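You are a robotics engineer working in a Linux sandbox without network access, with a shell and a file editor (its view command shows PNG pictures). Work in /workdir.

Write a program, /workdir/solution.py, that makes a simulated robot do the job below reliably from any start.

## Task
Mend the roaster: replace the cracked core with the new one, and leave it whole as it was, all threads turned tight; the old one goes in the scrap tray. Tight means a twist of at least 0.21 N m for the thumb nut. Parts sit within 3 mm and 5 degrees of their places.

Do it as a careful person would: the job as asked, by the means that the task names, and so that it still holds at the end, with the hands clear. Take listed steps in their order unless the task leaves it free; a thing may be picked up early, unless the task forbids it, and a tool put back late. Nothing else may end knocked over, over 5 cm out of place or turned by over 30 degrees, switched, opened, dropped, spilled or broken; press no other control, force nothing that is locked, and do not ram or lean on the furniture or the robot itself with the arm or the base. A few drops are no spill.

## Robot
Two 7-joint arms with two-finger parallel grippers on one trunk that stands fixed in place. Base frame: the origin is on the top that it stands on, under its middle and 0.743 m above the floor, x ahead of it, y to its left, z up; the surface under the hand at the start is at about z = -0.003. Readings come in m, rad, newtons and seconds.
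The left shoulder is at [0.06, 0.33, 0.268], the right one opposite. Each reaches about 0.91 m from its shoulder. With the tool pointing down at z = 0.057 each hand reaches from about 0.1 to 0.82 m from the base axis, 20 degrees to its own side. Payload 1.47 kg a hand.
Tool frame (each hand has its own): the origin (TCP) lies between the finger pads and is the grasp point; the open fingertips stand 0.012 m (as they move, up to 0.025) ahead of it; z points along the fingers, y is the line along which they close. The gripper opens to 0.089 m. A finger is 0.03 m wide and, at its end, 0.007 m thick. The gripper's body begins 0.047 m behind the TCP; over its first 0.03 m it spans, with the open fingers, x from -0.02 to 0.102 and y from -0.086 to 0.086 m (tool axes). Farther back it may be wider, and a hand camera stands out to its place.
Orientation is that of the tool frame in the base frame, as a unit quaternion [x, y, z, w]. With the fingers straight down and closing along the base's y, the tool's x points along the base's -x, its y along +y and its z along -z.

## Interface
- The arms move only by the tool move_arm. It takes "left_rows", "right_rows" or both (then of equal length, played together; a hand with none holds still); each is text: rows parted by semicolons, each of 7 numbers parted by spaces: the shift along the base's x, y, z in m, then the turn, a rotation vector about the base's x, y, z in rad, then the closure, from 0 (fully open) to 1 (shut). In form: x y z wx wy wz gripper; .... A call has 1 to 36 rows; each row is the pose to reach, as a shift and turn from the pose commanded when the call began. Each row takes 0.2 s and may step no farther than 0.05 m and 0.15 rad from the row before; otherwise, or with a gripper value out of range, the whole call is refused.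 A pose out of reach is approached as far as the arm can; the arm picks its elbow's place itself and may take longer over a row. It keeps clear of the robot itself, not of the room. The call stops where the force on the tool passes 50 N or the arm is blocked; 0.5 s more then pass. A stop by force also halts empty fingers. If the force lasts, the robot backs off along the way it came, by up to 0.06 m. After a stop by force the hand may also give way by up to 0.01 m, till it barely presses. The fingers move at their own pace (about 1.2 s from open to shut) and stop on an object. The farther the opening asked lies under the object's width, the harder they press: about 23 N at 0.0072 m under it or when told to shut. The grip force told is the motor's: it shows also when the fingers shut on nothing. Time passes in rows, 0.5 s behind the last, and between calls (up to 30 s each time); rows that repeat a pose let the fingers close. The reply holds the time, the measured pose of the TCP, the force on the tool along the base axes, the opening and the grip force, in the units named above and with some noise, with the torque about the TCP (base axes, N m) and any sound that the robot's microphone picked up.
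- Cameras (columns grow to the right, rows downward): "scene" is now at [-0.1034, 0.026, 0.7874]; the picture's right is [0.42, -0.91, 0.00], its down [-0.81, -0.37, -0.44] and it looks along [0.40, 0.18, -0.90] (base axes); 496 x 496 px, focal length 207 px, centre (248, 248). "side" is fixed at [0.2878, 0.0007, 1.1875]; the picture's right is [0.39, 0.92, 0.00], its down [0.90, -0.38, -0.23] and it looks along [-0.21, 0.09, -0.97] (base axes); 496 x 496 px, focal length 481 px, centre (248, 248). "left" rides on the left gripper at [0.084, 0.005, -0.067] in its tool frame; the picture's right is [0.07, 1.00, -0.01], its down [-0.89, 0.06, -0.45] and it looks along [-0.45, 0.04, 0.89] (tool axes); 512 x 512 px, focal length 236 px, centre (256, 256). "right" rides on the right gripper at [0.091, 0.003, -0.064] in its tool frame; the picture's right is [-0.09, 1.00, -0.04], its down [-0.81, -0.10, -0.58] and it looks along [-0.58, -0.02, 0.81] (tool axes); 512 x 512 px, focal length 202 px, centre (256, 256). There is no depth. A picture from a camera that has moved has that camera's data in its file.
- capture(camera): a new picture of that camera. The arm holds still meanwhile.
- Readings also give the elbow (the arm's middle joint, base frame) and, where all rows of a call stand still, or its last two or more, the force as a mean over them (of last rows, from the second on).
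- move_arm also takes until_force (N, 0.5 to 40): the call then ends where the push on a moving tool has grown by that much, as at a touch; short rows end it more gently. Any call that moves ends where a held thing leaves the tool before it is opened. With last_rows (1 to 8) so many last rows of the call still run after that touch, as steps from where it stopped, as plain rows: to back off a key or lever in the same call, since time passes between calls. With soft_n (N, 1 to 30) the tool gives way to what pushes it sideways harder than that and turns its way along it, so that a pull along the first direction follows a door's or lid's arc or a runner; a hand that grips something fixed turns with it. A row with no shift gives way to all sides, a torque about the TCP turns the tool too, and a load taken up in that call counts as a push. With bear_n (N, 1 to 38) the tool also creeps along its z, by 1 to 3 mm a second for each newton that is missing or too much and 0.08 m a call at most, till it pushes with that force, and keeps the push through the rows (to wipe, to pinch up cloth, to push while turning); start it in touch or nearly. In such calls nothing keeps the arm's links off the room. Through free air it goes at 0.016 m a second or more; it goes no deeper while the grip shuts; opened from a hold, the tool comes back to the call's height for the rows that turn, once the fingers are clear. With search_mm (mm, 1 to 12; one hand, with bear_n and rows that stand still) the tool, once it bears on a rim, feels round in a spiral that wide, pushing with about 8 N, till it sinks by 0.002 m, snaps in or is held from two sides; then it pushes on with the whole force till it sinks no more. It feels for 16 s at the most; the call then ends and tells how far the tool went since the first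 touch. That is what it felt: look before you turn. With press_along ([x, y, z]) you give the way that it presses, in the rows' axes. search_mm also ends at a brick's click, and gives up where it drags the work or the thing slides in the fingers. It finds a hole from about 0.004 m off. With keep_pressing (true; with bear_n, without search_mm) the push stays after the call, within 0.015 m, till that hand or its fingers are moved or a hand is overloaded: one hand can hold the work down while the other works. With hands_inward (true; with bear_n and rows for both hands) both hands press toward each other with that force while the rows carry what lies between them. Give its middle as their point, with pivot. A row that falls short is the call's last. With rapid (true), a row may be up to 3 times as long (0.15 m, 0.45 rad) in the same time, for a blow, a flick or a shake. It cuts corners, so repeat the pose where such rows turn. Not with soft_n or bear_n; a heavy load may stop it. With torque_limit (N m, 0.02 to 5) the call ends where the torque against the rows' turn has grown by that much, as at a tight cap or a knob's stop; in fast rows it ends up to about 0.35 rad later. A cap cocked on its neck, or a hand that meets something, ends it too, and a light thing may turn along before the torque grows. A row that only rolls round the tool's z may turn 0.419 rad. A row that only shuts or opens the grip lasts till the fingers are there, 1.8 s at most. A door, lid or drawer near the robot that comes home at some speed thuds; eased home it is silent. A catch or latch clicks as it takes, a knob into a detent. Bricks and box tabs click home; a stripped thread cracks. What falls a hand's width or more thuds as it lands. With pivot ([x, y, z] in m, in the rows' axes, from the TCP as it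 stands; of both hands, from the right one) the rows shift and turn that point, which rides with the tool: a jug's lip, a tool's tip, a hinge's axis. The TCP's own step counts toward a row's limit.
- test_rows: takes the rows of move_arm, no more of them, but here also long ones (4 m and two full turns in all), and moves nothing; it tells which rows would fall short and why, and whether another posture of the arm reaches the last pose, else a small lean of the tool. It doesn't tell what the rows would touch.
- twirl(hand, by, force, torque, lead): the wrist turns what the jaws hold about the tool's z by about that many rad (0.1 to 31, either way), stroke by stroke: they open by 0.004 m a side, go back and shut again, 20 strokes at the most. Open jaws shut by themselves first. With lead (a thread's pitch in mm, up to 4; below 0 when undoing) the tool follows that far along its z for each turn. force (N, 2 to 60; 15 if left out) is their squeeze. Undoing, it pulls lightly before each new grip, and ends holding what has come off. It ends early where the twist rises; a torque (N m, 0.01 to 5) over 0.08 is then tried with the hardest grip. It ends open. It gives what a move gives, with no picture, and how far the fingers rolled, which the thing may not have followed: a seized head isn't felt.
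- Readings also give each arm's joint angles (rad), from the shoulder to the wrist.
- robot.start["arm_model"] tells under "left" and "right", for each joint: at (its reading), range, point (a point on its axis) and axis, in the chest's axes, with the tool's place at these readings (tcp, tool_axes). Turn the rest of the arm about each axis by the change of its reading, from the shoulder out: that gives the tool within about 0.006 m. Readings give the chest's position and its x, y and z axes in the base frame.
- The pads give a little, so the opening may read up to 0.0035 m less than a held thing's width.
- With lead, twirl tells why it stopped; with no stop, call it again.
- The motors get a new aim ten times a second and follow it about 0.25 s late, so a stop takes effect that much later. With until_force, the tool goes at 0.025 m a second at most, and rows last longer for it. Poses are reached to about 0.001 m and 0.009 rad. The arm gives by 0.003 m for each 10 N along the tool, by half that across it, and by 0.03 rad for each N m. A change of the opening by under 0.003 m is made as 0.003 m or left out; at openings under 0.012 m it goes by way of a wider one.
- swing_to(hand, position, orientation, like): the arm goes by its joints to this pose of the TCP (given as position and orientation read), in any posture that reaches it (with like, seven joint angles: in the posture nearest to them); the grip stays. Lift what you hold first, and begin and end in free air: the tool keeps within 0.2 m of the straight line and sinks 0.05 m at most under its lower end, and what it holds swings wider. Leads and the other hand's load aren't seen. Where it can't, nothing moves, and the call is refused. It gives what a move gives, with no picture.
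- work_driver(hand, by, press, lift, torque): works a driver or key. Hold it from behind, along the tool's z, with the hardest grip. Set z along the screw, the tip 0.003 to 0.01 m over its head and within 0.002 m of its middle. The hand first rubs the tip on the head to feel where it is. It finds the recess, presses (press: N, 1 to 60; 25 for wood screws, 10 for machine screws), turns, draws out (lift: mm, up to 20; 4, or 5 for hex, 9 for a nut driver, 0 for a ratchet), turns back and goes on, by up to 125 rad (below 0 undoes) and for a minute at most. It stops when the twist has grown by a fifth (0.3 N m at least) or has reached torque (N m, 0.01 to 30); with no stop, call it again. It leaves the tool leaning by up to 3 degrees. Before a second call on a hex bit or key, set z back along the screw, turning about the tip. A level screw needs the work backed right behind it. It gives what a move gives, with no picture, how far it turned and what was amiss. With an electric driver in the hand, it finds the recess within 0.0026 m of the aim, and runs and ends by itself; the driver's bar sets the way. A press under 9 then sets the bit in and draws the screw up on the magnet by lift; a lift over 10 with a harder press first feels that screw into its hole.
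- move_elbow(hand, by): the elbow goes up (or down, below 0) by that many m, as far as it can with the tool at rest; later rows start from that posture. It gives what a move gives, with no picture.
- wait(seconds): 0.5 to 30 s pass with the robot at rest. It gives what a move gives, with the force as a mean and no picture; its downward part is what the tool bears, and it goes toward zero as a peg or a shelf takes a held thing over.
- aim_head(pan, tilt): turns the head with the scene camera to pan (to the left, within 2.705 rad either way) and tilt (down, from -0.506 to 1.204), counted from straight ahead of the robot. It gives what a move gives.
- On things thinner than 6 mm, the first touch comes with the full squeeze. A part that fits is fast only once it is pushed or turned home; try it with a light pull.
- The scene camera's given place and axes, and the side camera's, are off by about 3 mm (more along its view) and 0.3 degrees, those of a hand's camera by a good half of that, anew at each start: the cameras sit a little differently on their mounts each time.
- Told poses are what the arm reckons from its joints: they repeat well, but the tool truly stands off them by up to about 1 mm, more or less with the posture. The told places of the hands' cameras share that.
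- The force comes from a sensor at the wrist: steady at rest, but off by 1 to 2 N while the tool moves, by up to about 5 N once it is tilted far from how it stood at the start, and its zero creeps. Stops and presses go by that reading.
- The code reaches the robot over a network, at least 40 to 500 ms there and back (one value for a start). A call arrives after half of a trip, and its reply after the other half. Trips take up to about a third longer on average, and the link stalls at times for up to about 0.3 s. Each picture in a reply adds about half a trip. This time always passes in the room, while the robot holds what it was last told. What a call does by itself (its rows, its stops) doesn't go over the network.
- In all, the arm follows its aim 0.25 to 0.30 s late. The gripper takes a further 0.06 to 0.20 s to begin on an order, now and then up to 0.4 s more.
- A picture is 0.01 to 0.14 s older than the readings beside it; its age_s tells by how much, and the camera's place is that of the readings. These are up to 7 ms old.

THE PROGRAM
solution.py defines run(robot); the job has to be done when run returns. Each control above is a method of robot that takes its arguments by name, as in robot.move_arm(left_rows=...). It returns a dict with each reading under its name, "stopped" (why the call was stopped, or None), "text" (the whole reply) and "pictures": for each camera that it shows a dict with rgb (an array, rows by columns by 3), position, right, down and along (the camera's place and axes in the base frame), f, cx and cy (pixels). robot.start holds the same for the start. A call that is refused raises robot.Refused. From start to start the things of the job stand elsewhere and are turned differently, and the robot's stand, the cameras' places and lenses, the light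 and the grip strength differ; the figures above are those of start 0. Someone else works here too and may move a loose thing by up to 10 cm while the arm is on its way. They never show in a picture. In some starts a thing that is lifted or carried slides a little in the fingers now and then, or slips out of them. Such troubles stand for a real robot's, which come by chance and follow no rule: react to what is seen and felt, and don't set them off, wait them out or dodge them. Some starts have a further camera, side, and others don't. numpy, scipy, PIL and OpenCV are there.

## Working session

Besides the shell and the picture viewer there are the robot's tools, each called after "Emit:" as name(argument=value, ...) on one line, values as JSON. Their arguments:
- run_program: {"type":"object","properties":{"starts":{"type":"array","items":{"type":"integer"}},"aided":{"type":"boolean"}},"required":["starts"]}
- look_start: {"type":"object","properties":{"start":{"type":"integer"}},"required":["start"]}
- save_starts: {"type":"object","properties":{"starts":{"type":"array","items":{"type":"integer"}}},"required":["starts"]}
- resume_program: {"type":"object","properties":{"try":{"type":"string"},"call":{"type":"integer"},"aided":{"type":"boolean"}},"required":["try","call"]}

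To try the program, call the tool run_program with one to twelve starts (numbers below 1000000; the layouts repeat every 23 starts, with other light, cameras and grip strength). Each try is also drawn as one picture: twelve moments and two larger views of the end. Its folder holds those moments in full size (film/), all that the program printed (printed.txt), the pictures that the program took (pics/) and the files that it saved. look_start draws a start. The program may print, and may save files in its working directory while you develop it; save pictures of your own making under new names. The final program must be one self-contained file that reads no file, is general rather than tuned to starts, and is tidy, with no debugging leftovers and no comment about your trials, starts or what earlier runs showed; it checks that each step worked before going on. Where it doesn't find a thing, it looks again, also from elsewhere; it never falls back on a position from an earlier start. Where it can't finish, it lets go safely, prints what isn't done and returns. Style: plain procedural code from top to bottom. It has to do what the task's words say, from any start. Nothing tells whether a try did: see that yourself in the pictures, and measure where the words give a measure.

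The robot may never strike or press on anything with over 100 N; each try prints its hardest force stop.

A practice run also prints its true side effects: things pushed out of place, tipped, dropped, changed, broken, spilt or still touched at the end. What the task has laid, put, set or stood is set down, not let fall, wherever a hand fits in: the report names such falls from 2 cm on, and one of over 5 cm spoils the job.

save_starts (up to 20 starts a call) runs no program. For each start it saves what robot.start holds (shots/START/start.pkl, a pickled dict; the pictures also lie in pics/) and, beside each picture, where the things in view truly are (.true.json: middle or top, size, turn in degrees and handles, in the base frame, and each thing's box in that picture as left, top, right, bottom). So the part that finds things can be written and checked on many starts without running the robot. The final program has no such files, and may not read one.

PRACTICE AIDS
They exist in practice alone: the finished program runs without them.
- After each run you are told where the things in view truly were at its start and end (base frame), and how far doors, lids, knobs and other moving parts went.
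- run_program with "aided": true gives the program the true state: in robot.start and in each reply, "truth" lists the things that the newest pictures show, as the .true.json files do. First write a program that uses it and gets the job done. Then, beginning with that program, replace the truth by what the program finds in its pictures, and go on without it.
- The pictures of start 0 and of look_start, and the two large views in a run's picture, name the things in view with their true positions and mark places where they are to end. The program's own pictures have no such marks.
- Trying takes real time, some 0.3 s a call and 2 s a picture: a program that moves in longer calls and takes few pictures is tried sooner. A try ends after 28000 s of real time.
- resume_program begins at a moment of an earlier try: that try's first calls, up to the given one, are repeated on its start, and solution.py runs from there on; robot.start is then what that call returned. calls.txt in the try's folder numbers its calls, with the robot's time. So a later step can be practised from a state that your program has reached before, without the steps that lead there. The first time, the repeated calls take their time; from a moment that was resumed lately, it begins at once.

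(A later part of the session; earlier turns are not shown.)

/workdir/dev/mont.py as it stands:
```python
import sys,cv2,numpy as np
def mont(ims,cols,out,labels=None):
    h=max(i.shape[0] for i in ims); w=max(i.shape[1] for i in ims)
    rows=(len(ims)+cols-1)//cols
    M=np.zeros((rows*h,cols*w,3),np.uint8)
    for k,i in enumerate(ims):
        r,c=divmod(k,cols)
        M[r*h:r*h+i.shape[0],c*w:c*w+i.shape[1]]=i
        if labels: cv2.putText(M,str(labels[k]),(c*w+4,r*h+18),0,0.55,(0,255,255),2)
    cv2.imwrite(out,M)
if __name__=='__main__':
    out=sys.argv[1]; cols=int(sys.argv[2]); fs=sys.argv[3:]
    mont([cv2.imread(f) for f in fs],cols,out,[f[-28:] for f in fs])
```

```bash
cd /workdir && ls -la . src dev runs && wc -l src/*.py dev/*.py && cat src/10_model.py
```

```text
.:
total 68
drwxr-xr-x  8 agent agent  4096 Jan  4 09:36 .
drwxr-xr-x 22 root  root   4096 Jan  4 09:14 ..
drwxr-xr-x  2 agent agent  4096 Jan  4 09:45 dev
drwxr-xr-x  2 agent agent  4096 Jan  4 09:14 pics
drwxr-xr-x  8 agent agent  4096 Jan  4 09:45 runs
drwxr-xr-x 28 agent agent  4096 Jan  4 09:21 shots
-rw-r--r--  1 agent agent 33546 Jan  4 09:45 solution.py
drwxr-xr-x  2 agent agent  4096 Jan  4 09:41 src
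drwxr-xr-x  3 agent agent  4096 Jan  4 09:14 start0

dev:
total 60
drwxr-xr-x 2 agent agent 4096 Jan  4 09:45 .
drwxr-xr-x 8 agent agent 4096 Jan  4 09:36 ..
-rw-r--r-- 1 agent agent 1637 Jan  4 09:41 aid.py
-rw-r--r-- 1 agent agent 2325 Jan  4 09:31 carve.py
-rw-r--r-- 1 agent agent  819 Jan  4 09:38 common.py
-rw-r--r-- 1 agent agent 1106 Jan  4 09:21 e1.py
-rw-r--r-- 1 agent agent 1360 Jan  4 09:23 e2.py
-rw-r--r-- 1 agent agent 1717 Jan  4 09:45 e3.py
-rw-r--r-- 1 agent agent 1620 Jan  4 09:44 e4.py
-rw-r--r-- 1 agent agent 3224 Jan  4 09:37 kin.py
-rw-r--r-- 1 agent agent 3022 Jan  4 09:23 lib0.py
-rw-r--r-- 1 agent agent  577 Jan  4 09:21 mont.py
-rw-r--r-- 1 agent agent 1007 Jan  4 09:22 ortho.py
-rw-r--r-- 1 agent agent 2201 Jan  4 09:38 tables.pkl
-rw-r--r-- 1 agent agent 1914 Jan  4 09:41 trace.py

runs:
total 32
drwxr-xr-x 8 agent agent 4096 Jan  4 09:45 .
drwxr-xr-x 8 agent agent 4096 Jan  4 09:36 ..
drwxr-xr-x 4 agent agent 4096 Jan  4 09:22 003_start2
drwxr-xr-x 4 agent agent 4096 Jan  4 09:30 004_start2
drwxr-xr-x 4 agent agent 4096 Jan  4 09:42 005_start2
drwxr-xr-x 4 agent agent 4096 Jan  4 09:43 006_start2
drwxr-xr-x 4 agent agent 4096 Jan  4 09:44 007_start2
drwxr-xr-x 4 agent agent 4096 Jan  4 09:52 008_start2

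src:
total 48
drwxr-xr-x 2 agent agent  4096 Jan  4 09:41 .
drwxr-xr-x 8 agent agent  4096 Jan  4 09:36 ..
-rw-r--r-- 1 agent agent  9796 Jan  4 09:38 10_model.py
-rw-r--r-- 1 agent agent 12323 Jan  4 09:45 20_motion.py
-rw-r--r-- 1 agent agent  4970 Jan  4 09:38 30_pictures.py
-rw-r--r-- 1 agent agent  1189 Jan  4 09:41 40_room.py
  223 src/10_model.py
  259 src/20_motion.py
  103 src/30_pictures.py
   24 src/40_room.py
   22 dev/aid.py
   43 dev/carve.py
   12 dev/common.py
   21 dev/e1.py
   25 dev/e2.py
   27 dev/e3.py
   21 dev/e4.py
   51 dev/kin.py
   56 dev/lib0.py
   13 dev/mont.py
   22 dev/ortho.py
   31 dev/trace.py
  953 total
"""Mend the roaster: strip it, scrap the cracked core, fit the new one, rebuild it."""

import cv2
import numpy as np
from scipy import ndimage
from scipy.optimize import least_squares
from scipy.sparse.csgraph import dijkstra
from scipy.spatial.distance import cdist
from scipy.spatial.transform import Rotation

STATE = {}   # the robot, the table and the roaster's measures
ARMS = {}    # for each hand: its aim, readings, camera and load
SHAPES = {}  # for each thing in the room: the blocks that stand for it


# ---------------------------------------------------------------- geometry

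UP = np.array([0.0, 0.0, 1.0])


def about(vector):
    """The rotation matrix of a rotation vector."""
    return Rotation.from_rotvec(vector).as_matrix()


def turn_between(first, second):
    """The rotation vector that takes the first axes to the second."""
    return Rotation.from_matrix(second @ np.swapaxes(first, -1, -2)).as_rotvec()


def pointing_down(yaw, lean=0.0):
    """Tool axes with the fingers down and the camera toward yaw.

    A lean tips the hand about its closing line, the wrist toward the camera.
    """
    return about(UP * yaw) @ about([0.0, lean, 0.0]) @ np.diag([1.0, -1.0, -1.0])


def heading(angle):
    return np.array([np.cos(angle), np.sin(angle), 0.0])


def bearing(vector):
    return np.arctan2(vector[1], vector[0])


def wrapped(angle, period=2 * np.pi):
    return (angle + period / 2) % period - period / 2


def at_height(point, z):
    return np.array([point[0], point[1], z])


def apart(first, second):
    """The level distance between two points."""
    return np.hypot(first[0] - second[0], first[1] - second[1])


# --------------------------------------------------------------- arm model

SIDE = {"left": 1.0, "right": -1.0}
OTHER = {"left": "right", "right": "left"}
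FULL_GAP = 0.0887
FLANGE_TO_TCP = 0.1498
JOINT_STEPS = np.array([[0, 0, 0], [0, 0, 0], [0, 0, 0.293], [0.0525, 0, 0],
                        [-0.0775, 0, 0.3425], [0, 0, 0], [-0.076, 0, 0.097]])
JOINT_WEIGHTS = np.array([1.0, 1.2, 0.8, 0.8, 0.4, 0.4, 0.3])
# Balls (link, x, y, z, radius) round the right arm; the left is its mirror image.
LINK_BALLS = np.array([
    [0, 0, 0, -0.24, 0.064], [0, -0.06, 0, -0.235, 0.03], [0, 0, 0, -0.18, 0.054],
    [0, 0, 0, -0.12, 0.05], [1, 0, 0, -0.06, 0.051], [1, 0, 0, 0, 0.053],
    [2, 0, 0.04, 0, 0.053], [2, 0, 0.072, 0, 0.055], [2, 0, 0.075, 0.06, 0.05],
    [2, 0, 0.07, 0.115, 0.052], [2, 0, 0.03, 0.115, 0.05], [2, 0, 0, 0.105, 0.048],
    [2, 0, 0, 0.16, 0.047], [3, 0, 0, -0.085, 0.047], [3, 0.01, 0.01, -0.04, 0.048],
    [3, 0.0525, 0.025, 0, 0.052], [3, 0.0525, -0.02, 0, 0.048], [4, 0, -0.063, 0, 0.053],
    [4, -0.038, -0.063, 0.042, 0.048], [4, -0.0775, -0.063, 0.085, 0.051],
    [4, -0.0775, 0, 0.09, 0.046], [4, -0.0775, 0, 0.145, 0.044], [5, 0, 0, -0.145, 0.044],
    [5, 0, -0.025, -0.105, 0.038], [5, 0, -0.062, -0.055, 0.034], [5, 0, -0.05, 0, 0.048],
    [6, 0, 0.015, 0, 0.048], [6, -0.04, 0.01, 0.012, 0.044], [6, -0.076, 0, 0.015, 0.045],
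    [6, -0.076, 0, 0.065, 0.04]])
COLUMN, UPPER_ARM, WRIST = 6, 14, 23  # where these parts end or begin among the balls
MAST_BALLS = np.array([[-0.01 - 0.145 * t, 0, 0.13 + 0.55 * t, 0.022]
                       for t in np.linspace(0, 1, 18)] + [[-0.135, 0, 0.8, 0.08]])


def chain(hand, joints):
    """Axes and origins of the eight links and the tool, for rows of joint angles."""
    joints = np.atleast_2d(joints)
    axes = np.empty((len(joints), 9, 3, 3))
    origins = np.empty((len(joints), 9, 3))
    axes[:, 0], origins[:, 0] = np.eye(3), ARMS[hand]["shoulder"]
    for i in range(7):
        origins[:, i + 1] = origins[:, i] + axes[:, i] @ JOINT_STEPS[i]
        a, b, sign = (2, 0, 1.0) if i % 2 else (0, 1, -SIDE[hand])
        cos, sin = np.cos(joints[:, i, None]), np.sin(sign * joints[:, i, None])
        axes[:, i + 1] = axes[:, i]
        axes[:, i + 1, :, a] = cos * axes[:, i, :, a] + sin * axes[:, i, :, b]
        axes[:, i + 1, :, b] = cos * axes[:, i, :, b] - sin * axes[:, i, :, a]
    axes[:, 8] = axes[:, 7] * [-1, -1, 1]
    origins[:, 8] = origins[:, 7] + FLANGE_TO_TCP * axes[:, 7, :, 2]
    return axes, origins


def solve_joints(hand, joints, position, tool, steps):
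    """Bring each row of joint angles to a pose by the least motion; also gives the miss."""
    joints = np.atleast_2d(joints)
    for step in range(steps + 1):
        axes, origins = chain(hand, joints)
        miss = np.c_[position - origins[:, 8], turn_between(axes[:, 8], tool)]
        if step == steps:
            break
        spins = -SIDE[hand] * axes[:, 1:8, :, 2]
        spins[:, 1::2] = axes[:, 2:8:2, :, 1]
        effects = np.concatenate([np.cross(spins, origins[:, 8:] - origins[:, 1:8]), spins], 2)
        normal = effects.transpose(0, 2, 1) @ effects + 1e-4 * np.eye(6)
        change = (effects @ np.linalg.solve(normal, miss[..., None]))[..., 0]
        change /= np.maximum(1.0, 2.0 * np.abs(change).max(1, keepdims=True))
        joints = np.clip(joints + change, *ARMS[hand]["range"])
    return joints, np.linalg.norm(miss, axis=1)


def levelled(hand, joints):
    """The same postures with the wrist bent so that the fingers point down."""
    joints = joints.copy()
    down = -chain(hand, joints)[0][:, 4, 2]
    joints[:, 4] = -SIDE[hand] * np.arctan2(down[:, 1], down[:, 0])
    joints[:, 5] = np.arccos(np.clip(down[:, 2], -1, 1))
    return joints


def random_postures(hand, count):
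    low = [-2.95, -1.6, -2.95, 0.9, 0, 0, -2.9]
    high = [2.95, 1.6, 2.95, 3.05, 0, 0, 2.9]
    return levelled(hand, STATE["dice"].uniform(low, high, (count, 7)))


def tip_reach(gap):
    """How far the fingertips stand ahead of the TCP at an opening."""
    return np.sqrt(0.055 ** 2 - (gap / 2 - 0.0089) ** 2) - 0.030


def hand_balls(hand, gap):
    """Balls (x, y, z, radius) round the fingers, body and camera, in tool axes."""
    y, z = gap / 2, tip_reach(gap)
    finger = np.array([[0.009, y + 0.003, z - 0.006, 0.006], [-0.009, y + 0.003, z - 0.006, 0.006],
                       [0, y + 0.002, z - 0.03, 0.015], [0, y + 0.02, z - 0.06, 0.018],
                       [0, y / 2 + 0.043, -0.07, 0.022], [0, 0.024, -0.088, 0.034]])
    camera = ARMS[hand]["eye"] + [0.004, 0.0, -0.008]
    body = [[0, 0, -0.128, 0.042], [*camera, 0.02], [0.065, 0, -0.095, 0.016]]
    return np.vstack([finger, finger * [1, -1, 1, 1], body])


def arm_balls(hand, joints=None, outfit=None):
    """Centres and radii of the balls round an arm; the outfit is its hand and load."""
    joints = ARMS[hand]["joints"] if joints is None else joints
    outfit = outfit_of(hand) if outfit is None else outfit
    balls = np.vstack([LINK_BALLS * [1, 1, -SIDE[hand], 1, 1],
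                       np.c_[np.full(len(outfit), 8), outfit]])
    links = balls[:, 0].astype(int)
    axes, origins = chain(hand, joints)
    centres = origins[:, links] + np.einsum("nkij,kj->nki", axes[:, links], balls[:, 1:4])
    return centres, balls[:, 4]


def outfit_of(hand):
    return np.vstack([hand_balls(hand, ARMS[hand]["gap"]), ARMS[hand]["load"]])


def block(centre, top, radius=0.0, length=0.0, width=0.0, yaw=0.0, foot=-1.0):
    """An upright box, grown by a radius; with no length or width it is a cylinder."""
    return [centre[0], centre[1], yaw, length / 2, width / 2, radius, foot, top]


def block_distances(points, blocks):
    """The distance from each point to each block."""
    x, y, yaw, half_length, half_width, radius, foot, top = np.array(blocks, np.float32).T
    points = points.astype(np.float32)[..., None]
    dx, dy, z = points[..., 0, :] - x, points[..., 1, :] - y, points[..., 2, :]
    along = np.abs(dx * np.cos(yaw) + dy * np.sin(yaw)) - half_length
    across = np.abs(dy * np.cos(yaw) - dx * np.sin(yaw)) - half_width
    level = corner_distance(along, across) - radius
    return corner_distance(level, np.maximum(foot - z, z - top))


def corner_distance(first, second):
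    outside = np.sqrt(np.maximum(first, 0) ** 2 + np.maximum(second, 0) ** 2)
    return outside + np.minimum(np.maximum(first, second), 0)


def ball_distances(centres, radii, others, other_radii):
    """For each posture, the least gap between its balls and some other balls."""
    gaps = (cdist(centres.reshape(-1, 3), others) - other_radii).min(1)
    return (gaps.reshape(centres.shape[:2]) - radii).min(1)


def slack(hand, joints, outfit, skip=(), alone=False):
    """For each posture, the room to spare beyond the safety margins, in m.

    Things named in skip are left out for the hand and its load; alone leaves
    out the moving links of the other arm.
    """
    joints = np.atleast_2d(joints)
    centres, radii = arm_balls(hand, joints, outfit)
    links, hand_part = slice(COLUMN, len(LINK_BALLS)), slice(len(LINK_BALLS), None)
    gaps = []
    for part, left_out, margin in ((links, (), 0.01), (hand_part, skip, 0.003)):
        blocks = [b for name in SHAPES if name not in left_out for b in SHAPES[name]]
        nearest = np.minimum(block_distances(centres[:, part], blocks).min(2),
                             clutter_distances(centres[:, part]))
        gaps.append((nearest - radii[part]).min(1) - margin)
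    others, other_radii = arm_balls(OTHER[hand])
    fixed = np.vstack([np.c_[others[0], other_radii][:COLUMN if alone else None], MAST_BALLS])
    gaps.append(ball_distances(centres[:, COLUMN:], radii[COLUMN:], fixed[:, :3], fixed[:, 3])
                - SELF_MARGIN)
    own = np.linalg.norm(centres[:, WRIST:, None] - centres[:, None, :UPPER_ARM], axis=3)
    gaps.append((own - radii[WRIST:, None] - radii[:UPPER_ARM]).min((1, 2)) - SELF_MARGIN)
    low, high = ARMS[hand]["range"]
    gaps.append(0.15 * (np.minimum(joints - low, high - joints).min(1) - 0.08))
    return np.min(gaps, axis=0)


SELF_MARGIN = 0.008
```

```bash
cd /workdir && cat src/20_motion.py src/40_room.py
```

```text
# ------------------------------------------------------------------ motion

class Setback(Exception):
    """A step did not work out."""


def take_in(reply):
    """Keep the readings of a reply."""
    for hand, arm in ARMS.items():
        if hand + "_position" in reply:
            arm.update(position=np.array(reply[hand + "_position"]),
                       tool=Rotation.from_quat(reply[hand + "_orientation"]).as_matrix(),
                       joints=np.array(reply[hand + "_joint angles"]),
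                       gap=reply[hand + "_finger_gap"], squeeze=reply[hand + "_grip_force"],
                       force=np.array(reply.get(hand + "_mean force", reply[hand + "_wrist_force"])),
                       moment=np.array(reply[hand + "_moment"]))
    return reply


def call(control, **arguments):
    try:
        return take_in(getattr(STATE["robot"], control)(**arguments))
    except STATE["robot"].Refused as refusal:
        raise Setback(f"{control} was refused: {refusal}") from None


def closure_for(gap):
    return float(np.clip(1 - gap / FULL_GAP, 0, 1))


def play(hand, rows, **options):
    """Run rows of shift, turn and closure with one hand."""
    ARMS[hand]["closure"] = rows[-1][6]
    text = "; ".join(" ".join(f"{value:.5f}" for value in row) for row in rows)
    return call("move_arm", **{hand + "_rows": text}, **options)


def move(hand, position=None, tool=None, gap=None, step=0.04, rest=0, **options):
    """Go straight to a pose; rest is the number of still rows at the end."""
    arm = ARMS[hand]
    shift = np.zeros(3) if position is None else position - arm["position"]
    turn = np.zeros(3) if tool is None else turn_between(arm["tool"], tool)
    closure = arm["closure"] if gap is None else closure_for(gap)
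    count = max(np.linalg.norm(shift) / step, np.linalg.norm(turn) / 0.14)
    count = int(np.clip(np.ceil(count), 1, 36 - rest))
    shares = np.r_[np.arange(1, count + 1) / count, np.ones(rest)]
    return play(hand, [[*(shift * s), *(turn * s), closure] for s in shares], **options)


def seed_postures(hand, positions, tools):
    """For each pose, a random posture that nearly reaches it."""
    pool = random_postures(hand, 4000)
    axes, origins = chain(hand, pool)
    have, want = origins[:, 8] - ARMS[hand]["shoulder"], positions - ARMS[hand]["shoulder"]
    misfit = cdist(np.c_[np.hypot(*want.T[:2]), want[:, 2]], np.c_[np.hypot(*have.T[:2]), have[:, 2]])
    nearest = np.argpartition(misfit, 60, axis=1)
    pick = nearest[np.arange(len(want)), STATE["dice"].integers(60, size=len(want))]
    swivel = bearing(want.T) - bearing(have[pick].T)
    roll = bearing(tools[:, :, 0].T) - bearing(axes[pick, 8, :, 0].T) - swivel
    seeds = pool[pick]
    seeds[:, 0] = wrapped(seeds[:, 0] - SIDE[hand] * swivel)
    seeds[:, 6] = wrapped(seeds[:, 6] + SIDE[hand] * roll)
    return seeds


def follow(hand, joints, positions, tools):
    """The postures that rows pass through, from each start along its list of poses."""
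    sweep, worst = [], 0.0
    for k in range(positions.shape[1]):
        before = max(k - 1, 0)
        shift = positions[:, k] - positions[:, before]
        turn = turn_between(tools[:, before], tools[:, k])
        count = int(max(np.abs(shift).max() / 0.045, np.abs(turn).max() / 0.35)) + 1
        for share in np.arange(1, count + 1) / count:
            joints, miss = solve_joints(hand, joints, positions[:, before] + share * shift,
                                        about(share * turn) @ tools[:, before], 3 if k else 7)
            sweep.append(joints)
            worst = np.maximum(worst, miss)
    return np.stack(sweep, 1), worst < 0.002


def best_plan(hand, ways, outfit, skip=(), costs=0.0, ample=0.025, tries=400):
    """The best of several ways (lists of poses), with a posture that keeps it clear.

    Gives None where none is clear.
    """
    index = np.resize(np.arange(len(ways)), max(tries, 4 * len(ways)))
    positions = np.array([[pose[0] for pose in way] for way in ways])[index]
    tools = np.array([[pose[1] for pose in way] for way in ways])[index]
    seeds = seed_postures(hand, positions[:, 0], tools[:, 0])
    seeds[:len(ways)] = ARMS[hand]["joints"]
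    sweeps, reached = follow(hand, seeds, positions, tools)
    room = np.where(reached, ample, -1.0)
    for k in range(sweeps.shape[1]):
        open_ = np.flatnonzero(room > 0)
        if len(open_) == 0:
            return None
        room[open_] = np.minimum(room[open_], slack(hand, sweeps[open_, k], outfit, skip, alone=True))
    journey = np.linalg.norm((sweeps[:, 0] - ARMS[hand]["joints"]) * JOINT_WEIGHTS, axis=1)
    writhing = np.abs(np.diff(sweeps[:, :, :6], axis=1)).max(2).sum(1)
    score = (room - 0.002 * journey - 0.002 * writhing - 0.001 * sweeps[:, 0, 4] ** 2
             - np.broadcast_to(costs, len(ways))[index])
    best = np.where(room > 0, score, -np.inf).argmax()
    if room[best] <= 0:
        return None
    return {"hand": hand, "index": index[best], "way": ways[index[best]], "sweep": sweeps[best],
            "room": room[best], "score": score[best], "outfit": outfit, "skip": skip}


def between(first, second):
    count = int(np.linalg.norm((second - first) * JOINT_WEIGHTS) / 0.035) + 3
    return np.linspace(first, second, count)


def swing_is_clear(hand, first, second, ends, outfit, alone):
    """Whether a swing keeps its distance, and a load upright; ends are its ends' slack."""
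    path = between(first, second)
    axes, origins = chain(hand, path)
    tcp, lean = origins[:, 8], np.arccos(np.clip(-axes[:, 8, 2, 2], -1, 1))
    # With the upper arm upright the robot cannot trade joint 1 against joint 3.
    traded = abs((second - first) @ [1, 0, -1, 0, 0, 0, 0]) * np.mean(np.abs(path[:, 1]) < 0.12)
    if (traded > 0.4 or apart(tcp.T, ARMS[hand]["shoulder"]).min() < 0.11
            or tcp[:, 2].min() < min(tcp[0, 2], tcp[-1, 2]) - 0.035
            or cdist(tcp, np.linspace(tcp[0], tcp[-1], 12)).min(1).max() > 0.16
            or lean.max() > max(lean[0], lean[-1]) + (0.2 if len(ARMS[hand]["load"]) else 0.9)):
        return False
    steps = 0.003 * np.arange(len(path)) - 0.004
    wanted = np.minimum(0.015, np.minimum(ends[0] + steps, ends[1] + steps[::-1]))
    wanted = np.minimum(wanted, max(min(ends) - 0.002, 0.006))
    return all((slack(hand, path[part], outfit, alone=alone) >= wanted[part]).all()
               for part in (slice(2, None, 5), slice(None)))


def find_route(hand, goal, alone):
    """Postures to swing through to reach the goal, from a random road map."""
    start, outfit, dice = ARMS[hand]["joints"], outfit_of(hand), STATE["dice"]
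    nodes = np.array([start, goal])
    room = slack(hand, nodes, outfit, alone=alone)
    axes, origins = chain(hand, nodes)
    fresh = np.vstack([solve_joints(hand, nodes, origins[:, 8] + UP * rise, axes[:, 8], 6)[0]
                       for rise in (0.04, 0.08, 0.13, 0.19, 0.26)])
    verdicts = {}
    for _ in range(6):
        fresh_room = slack(hand, fresh, outfit, alone=alone)
        keep = fresh_room > min(0.015, max(room[:2].min(), 0.004))
        nodes, room = np.vstack([nodes, fresh[keep]]), np.r_[room, fresh_room[keep]]
        lengths = cdist(nodes * JOINT_WEIGHTS, nodes * JOINT_WEIGHTS)
        costs = 0.3 + lengths + 0.002 * len(nodes) * lengths ** 2
        for (a, b), clear in verdicts.items():
            costs[a, b] = costs[b, a] = (0.3 + lengths[a, b]) * clear
        for _ in range(40):
            previous = dijkstra(costs, indices=1, return_predecessors=True)[1]
            if previous[0] < 0:
                break
            stops = [0]
            while stops[-1] != 1:
                stops.append(previous[stops[-1]])
            legs = list(zip(stops, stops[1:]))
            for a, b in legs:
                if (a, b) not in verdicts:
                    clear = swing_is_clear(hand, nodes[a], nodes[b], room[[a, b]], outfit, alone)
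                    verdicts[a, b] = clear
                    costs[a, b] = costs[b, a] = (0.3 + lengths[a, b]) * clear
            if all(verdicts[leg] for leg in legs):
                return shortened(hand, nodes[stops], room[stops], outfit, alone)
        share = dice.uniform(-0.1, 1.1, (200, 1))
        spread = dice.uniform(0.1, 0.8, (200, 1)) * dice.normal(size=(200, 7))
        fresh = levelled(hand, start + share * (goal - start) + spread)
        fresh = np.vstack([fresh, random_postures(hand, 60)])
    return None


def shortened(hand, stops, room, outfit, alone):
    """A route without the stops that can be passed by."""
    route, here = [], 0
    while here < len(stops) - 1:
        here = next(k for k in range(len(stops) - 1, here, -1) if k == here + 1
                    or swing_is_clear(hand, stops[here], stops[k], room[[here, k]], outfit, alone))
        route.append(stops[here])
    return route


def swing_along(hand, route):
    """Swing through the stops of a route; False where the arm strays from it."""
    stops = [ARMS[hand]["joints"], *route]
    for first, second in zip(stops, stops[1:]):
        parts = int(np.abs(second - first)[:6].max() / 1.3) + 1
        for joints in np.linspace(first, second, parts + 1)[1:]:
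            axes, origins = chain(hand, joints)
            reply = call("swing_to", hand=hand, position=origins[0, 8].round(5).tolist(),
                         orientation=Rotation.from_matrix(axes[0, 8]).as_quat().round(6).tolist(),
                         like=joints.round(4).tolist())
            if reply["stopped"]:
                raise Setback(f"the {hand} arm was stopped on its way: {reply['stopped']}")
            if np.abs(ARMS[hand]["joints"] - joints).max() > 0.14:
                return False
    return True


def make_way(hand, postures, outfit):
    """Take the other arm out of the space that this one needs for some postures."""
    other = OTHER[hand]
    centres, radii = arm_balls(hand, postures, outfit)
    needed = (centres[:, COLUMN:].reshape(-1, 3), np.tile(radii[COLUMN:], len(postures)))

    def distances(joints):
        own, own_radii = arm_balls(other, joints)
        return np.concatenate([ball_distances(own[k:k + 40, COLUMN:], own_radii[COLUMN:], *needed)
                               for k in range(0, len(own), 40)])

    now = ARMS[other]["joints"]
    present = distances(now)[0]
    if present > 0.045:
        return
    near = levelled(other, now + STATE["dice"].normal(size=(300, 7)) * 0.6)
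    rests = np.vstack([near, random_postures(other, 300)])
    rests[:, 6] = np.clip(now[6], -2.7, 2.7)
    room = slack(other, rests, outfit_of(other))
    fit = (room > 0.004) & (chain(other, rests)[1][:, 8, 2] > 0.2)
    rests, room = rests[fit], room[fit]
    gaps = distances(rests)
    score = (np.minimum(gaps, 0.07) + 0.2 * np.minimum(gaps, 0.15) + np.minimum(room, 0.025)
             - 0.008 * np.linalg.norm((rests - now) * JOINT_WEIGHTS, axis=1))
    for k in np.argsort(-score)[:4]:
        if gaps[k] > present + 0.008:
            route = find_route(other, rests[k], alone=False)
            if route is not None:
                swing_along(other, route)
                return
    if present < SELF_MARGIN:
        raise Setback(f"the {other} arm cannot get out of the way")


def travel(plan):
    """Swing to the beginning of a plan, with the other arm out of the way."""
    hand = plan["hand"]
    for _ in range(5):
        route = find_route(hand, plan["sweep"][0], alone=True)
        if route is None:
            break
        stops = [ARMS[hand]["joints"], *route]
        path = np.vstack([between(a, b)[::4] for a, b in zip(stops, stops[1:])] + [plan["sweep"]])
        make_way(hand, path, np.vstack([outfit_of(hand), plan["outfit"]]))
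        if swing_along(hand, route) or still_clear(plan):
            return
    raise Setback(f"the {hand} arm finds no clear route")


def still_clear(plan):
    """Whether the hand is at a plan's beginning, in a posture that serves as well."""
    hand = plan["hand"]
    positions, tools = (np.array([part]) for part in zip(*plan["way"]))
    if np.linalg.norm(positions[0, 0] - ARMS[hand]["position"]) > 0.005:
        return False
    sweeps, reached = follow(hand, ARMS[hand]["joints"], positions, tools)
    room = slack(hand, sweeps[0], plan["outfit"], plan["skip"]).min()
    return reached[0] and room > plan["room"] / 2


def clutter_distances(points):
    cells = (points[..., 1::-1] - GRID[0, 0, ::-1]) / CELL
    return corner_distance(sample(STATE["clutter"], cells, 1.0), points[..., 2] - 0.28)


def set_walls(middle, yaw):
    back, left = heading(yaw), heading(yaw + np.pi / 2)
    SHAPES["table"] = [block(middle, STATE["table"], 0.3, TABLE_DEPTH, TABLE_LENGTH, yaw)]
    SHAPES["walls"] = [
        block(middle + back * (TABLE_DEPTH / 2 + FENCE_GAP + 0.5), 2.0, 0.0, 1.0, 4.0, yaw),
        block(middle + left * (TABLE_LENGTH / 2 + WALL_GAP + 0.5), 2.0, 0.0, 4.0, 1.0, yaw)]


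def begin(robot):
    for store in (STATE, ARMS, SHAPES):
        store.clear()
    STATE.update(robot=robot, table=-0.005, dice=np.random.default_rng(0),
                 clutter=np.ones(GRID.shape[:2], np.float32))
    for hand in SIDE:
        ARMS[hand] = dict(shoulder=np.array([.06,.33*SIDE[hand],.268]),load=np.zeros((0,4)),eye=np.array([.087,0,-.066]),range=np.array([[-3.054, -2.024, -3.054, -0.052, -3.054, -1.658, -3.054],[3.054, 2.059, 3.054, 3.159, 3.054, 3.106, 3.054]]), closure=0.0)
    take_in(robot.start)
    SHAPES["mast"] = [block([0, 0], 0.04, 0.052), block([-0.016, 0], 0.135, 0.005, 0.16, 0.05)]
```

```bash
cd /workdir && cat src/30_pictures.py dev/trace.py dev/aid.py dev/e3.py dev/common.py
```

```text
# ---------------------------------------------------------------- pictures

CELL = 0.005
GRID = np.stack(np.meshgrid(np.arange(-0.7, 0.9, CELL), np.arange(-1.0, 1.0, CELL),
                            indexing="ij"), -1)
TABLE_LENGTH, TABLE_DEPTH = 1.18, 0.715
WALL_GAP, FENCE_GAP = 0.065, 0.02


def as_view(picture):
    return {"rgb": picture["rgb"], "position": np.array(picture["position"]), "f": picture["f"],
            "axes": np.array([picture["right"], picture["down"], picture["along"]]).T,
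            "centre": np.array([picture["cx"], picture["cy"]]) - 0.5}


def project(view, points):
    """Pixels of points; those behind the camera fall far outside the picture."""
    local = (points - view["position"]) @ view["axes"]
    pixels = view["centre"] + view["f"] * local[..., :2] / np.maximum(local[..., 2:], 1e-4)
    return np.where(local[..., 2:] > 1e-4, np.clip(pixels, -9999, 9999), -9999)


def rays(view, pixels):
    flat = (np.asarray(pixels, float) - view["centre"]) / view["f"]
    return np.concatenate([flat, np.ones_like(flat[..., :1])], -1) @ view["axes"].T


def on_plane(view, pixels, z):
    """Where the rays through pixels meet the level plane at height z."""
    ray = rays(view, pixels)
    return view["position"] + ray * (z - view["position"][2]) / np.minimum(ray[..., 2:], -1e-3)


def sample(image, pixels, outside=0.0):
    """The image's values at pixels, interpolated."""
    pixels = pixels.astype(np.float32)
    spread = pixels.reshape(-1, pixels.shape[-2], 2)
    values = cv2.remap(image.astype(np.float32, copy=False), spread, None, cv2.INTER_LINEAR,
                       borderValue=(outside,) * 4)
    return values.reshape(pixels.shape[:-1] + image.shape[2:])


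def tones(rgb, blur=0.7):
    """Log brightness, redness and blueness; the last two barely change with the light."""
    red, green, blue = cv2.split(np.log(cv2.GaussianBlur(rgb.astype(np.float32), (0, 0), blur) + 8))
    return np.dstack([(red + green + blue) / 3, red - green, blue - (red + green) / 2])


def robot_mask(view):
    """Which pixels the arms and the mast cover."""
    balls = np.vstack([np.c_[c[0], r] for c, r in map(arm_balls, ARMS)] + [MAST_BALLS[:-1]])
    offsets = balls[:, :3] - view["position"]
    distances = np.linalg.norm(offsets, axis=1)
    radii = balls[:, 3] * 1.15
    seen = distances > radii + 0.012
    rows, columns = view["rgb"].shape[:2]
    ray = rays(view, np.stack(np.meshgrid(np.arange(1.5, columns, 4), np.arange(1.5, rows, 4)), -1))
    ray /= np.linalg.norm(ray, axis=2, keepdims=True)
    covered = (ray @ offsets[seen].T > np.sqrt(distances[seen] ** 2 - radii[seen] ** 2)).any(2)
    covered = cv2.dilate(covered.astype(np.uint8), np.ones((3, 3)))
    return cv2.resize(covered, (columns, rows), interpolation=cv2.INTER_NEAREST) > 0


def grid_at(z):
    return np.dstack([GRID, np.full(GRID.shape[:2], z)])


def fit_table(views):
    """The middle and turn of the table, by its four edges in the head's pictures."""
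    mounts = np.array([[0.06, 0.36], [0.06, -0.36]])
    reach = np.array([TABLE_DEPTH, TABLE_LENGTH]) / 2
    size = np.round(2 * reach / CELL).astype(int)
    images = [np.where(view["robot"][..., None], np.nan, tones(view["rgb"])) for view in views]
    near_mounts = grid_at(0)[(np.abs(GRID - [0.1, 0]) < [0.12, 0.4]).all(2)]
    colours = [np.nanmedian(sample(image, project(view, near_mounts), np.nan), axis=0)
               for view, image in zip(views, images)]

    def best_at(yaw):
        score = np.zeros(GRID.shape[:2], np.float32)
        flats = [sample(image, project(view, grid_at(STATE["table"]) @ about(UP * yaw).T), np.nan)
                 for view, image in zip(views, images)]
        for flat, colour in zip(flats, colours):
            flat = (flat - colour) * np.float32([0.3, 1.5, 1.0])
            unlike = np.sqrt((flat ** 2).sum(2))
            for axis in (0, 1):
                step = np.sqrt(((np.roll(flat, 2, axis) - np.roll(flat, -2, axis)) ** 2).sum(2))
                step = step / (step + 0.12) - 0.2
                box = (size[1], 1) if axis == 0 else (1, size[0])
                for way in (1, -1):
                    inside = np.exp(-(np.roll(unlike, 3 * way, axis) / 0.25) ** 2)
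                    edge = cv2.boxFilter(np.nan_to_num(step * inside), -1, box, normalize=False)
                    score += np.roll(edge, -way * (size[axis] // 2), axis)
        for mount in mounts @ about(UP * yaw)[:2, :2]:
            score[(np.abs(GRID - mount) > reach).any(2)] = -1
        score = cv2.GaussianBlur(score, (0, 0), 1.0)
        cell = np.unravel_index(score.argmax(), score.shape)
        return score[cell], yaw, tuple(about(UP * yaw) @ at_height(GRID[cell], 0))

    rough = max(best_at(yaw) for yaw in np.radians(np.arange(-24, 25, 2)))[1]
    _, yaw, middle = max(best_at(rough + turn) for turn in np.radians(np.arange(-1.5, 1.6, 0.5)))
    return np.array(middle), yaw if np.dot(middle, heading(yaw)) > 0.06 else yaw + np.pi

import pickle as _pk, time as _tm
_plain_call = call
_N = [0, _tm.process_time()]
def _fmt(v): return np.array2string(np.array(v), precision=4, suppress_small=True, max_line_width=200, separator=',').replace(' ', '')
def call(control, **a):
    cpu = _tm.process_time() - _N[1]
    try: r = _plain_call(control, **a)
    except Setback as e:
        print('#  REFUSED', e); raise
    finally: _N[1] = _tm.process_time()
    _N[0] += 1
    h = a.get('hand') or a.get('camera') or ('left' if 'left_rows' in a else 'right')
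    ex = {k: v for k, v in r.items() if not k.startswith(('left_', 'right_', 'chest', 'head ', 'left joints', 'right joints', 'stopped', 'stops so', 'hardest')) and k not in ('text', 'pictures', 'truth', 't')}
    op = {k: v for k, v in a.items() if k not in ('hand', 'camera', 'left_rows', 'right_rows', 'position', 'orientation', 'like')}
    s = f"#{_N[0]} {r.get('t')} {control} {h}" + (f" cpu{cpu:.1f}" if cpu > 0.5 else '')
    if h in ARMS and control != 'capture':
        A = ARMS[h]
        s += f" {_fmt(A['position'])} yaw{bearing(A['tool'][:,0]):.2f} F{_fmt(A['force'])} M{_fmt(A['moment'])} g{A['gap']}/{A['squeeze']}"
        if 'like' in a: s += f" q{_fmt(A['joints'].round(2))} dq{np.abs(A['joints']-a['like']).max():.3f}"
    print(s, op or '', r['stopped'] or '', ex or '')
    if r.get('pictures'):
        d = {k: v for k, v in r.items() if k != 'text'}
        d['pictures'] = {c: {k: (cv2.imencode('.png', v)[1] if k == 'rgb' else v) for k, v in p.items()} for c, p in r['pictures'].items()}
        _pk.dump(d, open('c%03d.pkl' % _N[0], 'wb'))
    if 'truth' in r: STATE['truth'] = r['truth']
    return r
def tru(name): return [t for t in STATE.get('truth') or STATE['robot'].start['truth'] if t['name'] == name]
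def tr(*names):
    for n in names:
        for t in tru(n): print('     T', n, t.get('centre'), t['yaw'], t.get('tilt'), t.get('foot_top_z'), t['size'])
def aided_room(robot):
    begin(robot)
    v=as_view(robot.start['pictures']['scene']); v['robot']=robot_mask(v)
    m,yaw=fit_table([v]); set_walls(m,yaw)
    SHAPES['basket']=[block(m+about(UP*yaw)@[0.22,0.42,0],0.13,0,0.24,0.3,yaw)]
    for t in tru('leaflet'): SHAPES['leaflet']=[block(t['centre'],t['size'][2]*k,0,t['size'][0],t['size'][1]*(1.34-k),np.radians(t['yaw'])) for k in (.34,.67,1)]
    if not tru('leaflet'): SHAPES['leaflet']=[block(m+about(UP*yaw)@[0.2,0.0,0],0.28,0,0.24,0.5,yaw)]
    for t in tru('new core'): SHAPES['new']=[block(t['centre'],t['foot_top_z'][1],t['size'][0]/2)]
    j=tru('roaster jacket')[0]; s=j['size'][0]/0.118; z0=tru('roaster base')[0]['foot_top_z'][0]; c=at_height(j['centre'],z0); yw=np.radians(j['yaw'])
    SHAPES['roaster']=[block(c,z0+.03*s,.085*s),block(c,z0+.16*s,.059*s),block(c,z0+.22*s,.03*s),block(c,z0+.186*s,.014*s,.146*s,0,yw)]
    return c,s,yw
def look(h): return call('capture',camera=h)
def rel(h,d,**k): return move(h,ARMS[h]['position']+np.array(d),**k)
def goto(h,p,zs,yaws,gap,skip=('table',),load=None):
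    ways=[[(at_height(p,z),pointing_down(y)) for z in zs] for y in yaws]
    pl=best_plan(h,ways,np.vstack([hand_balls(h,gap),ARMS[h]['load']]),skip)
    print('plan',pl['room'],pl['sweep'][0].round(2),pl['sweep'][-1].round(2)); travel(pl); return pl
ALL=np.arange(-np.pi,np.pi,0.26)
def setdown(h,p,z,gap,name,r,ht,yaws=ALL):
    goto(h,p,[z+0.05,z,z+0.08],yaws,gap); look(h)
    move(h,at_height(p,z+0.008)); rel(h,[0,0,-0.016],until_force=3); move(h,gap=gap); look(h); rel(h,[0,0,0.06]); look(h)
    ARMS[h]['load']=np.zeros((0,4)); SHAPES[name]=[block(p,ht,r)]
def run(robot):
    c,s,yw=aided_room(robot); h='left'; z0=c[2]
    nuts=tru('thumb nut')
    z=z0+.22*s+0.011
    move(h,gap=0.04)
    goto(h,c,[z+.04,z,z+.06],ALL,0.04,('roaster',)); look(h)
    move(h,at_height(c,z)); move(h,gap=0); look(h); rel(h,[0,0,.06]); ARMS[h]['load']=np.array([[0,0,.03,.032]])
    setdown(h,[0.12,0.03],z0+0.036*s+0.011,0.04,'lid',.031,.035); tr('roaster lid')
    for n,park,amp in zip(nuts,([0.2,0.02],[0.21,0.07]),(5.6,3.3)):
        p=np.array(n['centre']); z=n['foot_top_z'][0]+0.0275
        ways=[[(at_height(p,z+.04),pointing_down(y)),(at_height(p,z),pointing_down(y))]+[(at_height(p,z),pointing_down(y+amp*k/3)) for k in (1,2,3)] for y in ALL]
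        pl=best_plan(h,ways,hand_balls(h,0.036),('roaster',)); print(pl['room'],pl['sweep'][[0,-1]].round(2)); travel(pl); look(h)
        move(h,at_height(p,z),gap=0.034); move(h,at_height(p,z)); move(h,gap=0); look(h)
        m=int(np.ceil(amp/0.415)); lead=amp/6.283*0.001
        for k in range(int(14*6.28/amp)):
            play(h,[[0,0,0,0,0,amp*i/m,1] for i in range(1,m+1)]+[[0,0,lead,0,0,amp,1]])
            if k%2 or k*lead>0.007: look(h); tr('thumb nut','roaster base')
            if k*lead>0.007:
                zz=ARMS[h]['position'][2]
                rel(h,[0,0,0.0015],rest=2)
                if ARMS[h]['force'][2]>-1.2: break
                play(h,[[0,0,-0.0015,0,0,0,1]])
            o=closure_for(0.034)
            play(h,[[0,0,0,0,0,0,o]]+[[0,0,0,0,0,-amp*i/m,o] for i in range(1,m+1)]+[[0,0,0,0,0,-amp,1]])
        rel(h,[0,0,0.01],until_force=6); look(h); tr('thumb nut'); print(ARMS[h]['joints'])
        rel(h,[0,0,0.05]); 
        setdown(h,park,z0+0.0275,0.04,'nut%.2f'%amp,.014,.012); tr('thumb nut')
import sys,glob,pickle,json,time
sys.path.insert(0,'/workdir/dev')
from mont import mont
for f in sorted(glob.glob('/workdir/src/*.py')): exec(compile(open(f).read(),f,'exec'))
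np.set_printoptions(precision=4,suppress=True,linewidth=200)
def fake(d):
    STATE.update(table=-0.005,dice=np.random.default_rng(0))
    for h in SIDE:
        ARMS[h]=dict(shoulder=np.array([.06,.33*SIDE[h],.268]),joints=np.array(d[h+'_joint angles']),gap=d[h+'_finger_gap'],load=np.zeros((0,4)),eye=np.array([.087,0,-.066]),range=np.array([[-3.054, -2.024, -3.054, -0.052, -3.054, -1.658, -3.054],[3.054, 2.059, 3.054, 3.159, 3.054, 3.106, 3.054]]))
def poly(im,view,P,col=(0,255,0),k=1,closed=True,th=1):
    uv=project(view,np.array(P)); 
    cv2.polylines(im,[np.round(((uv+.5)*k-.5)*16).astype(np.int32)],closed,col,th,cv2.LINE_AA,4)
```

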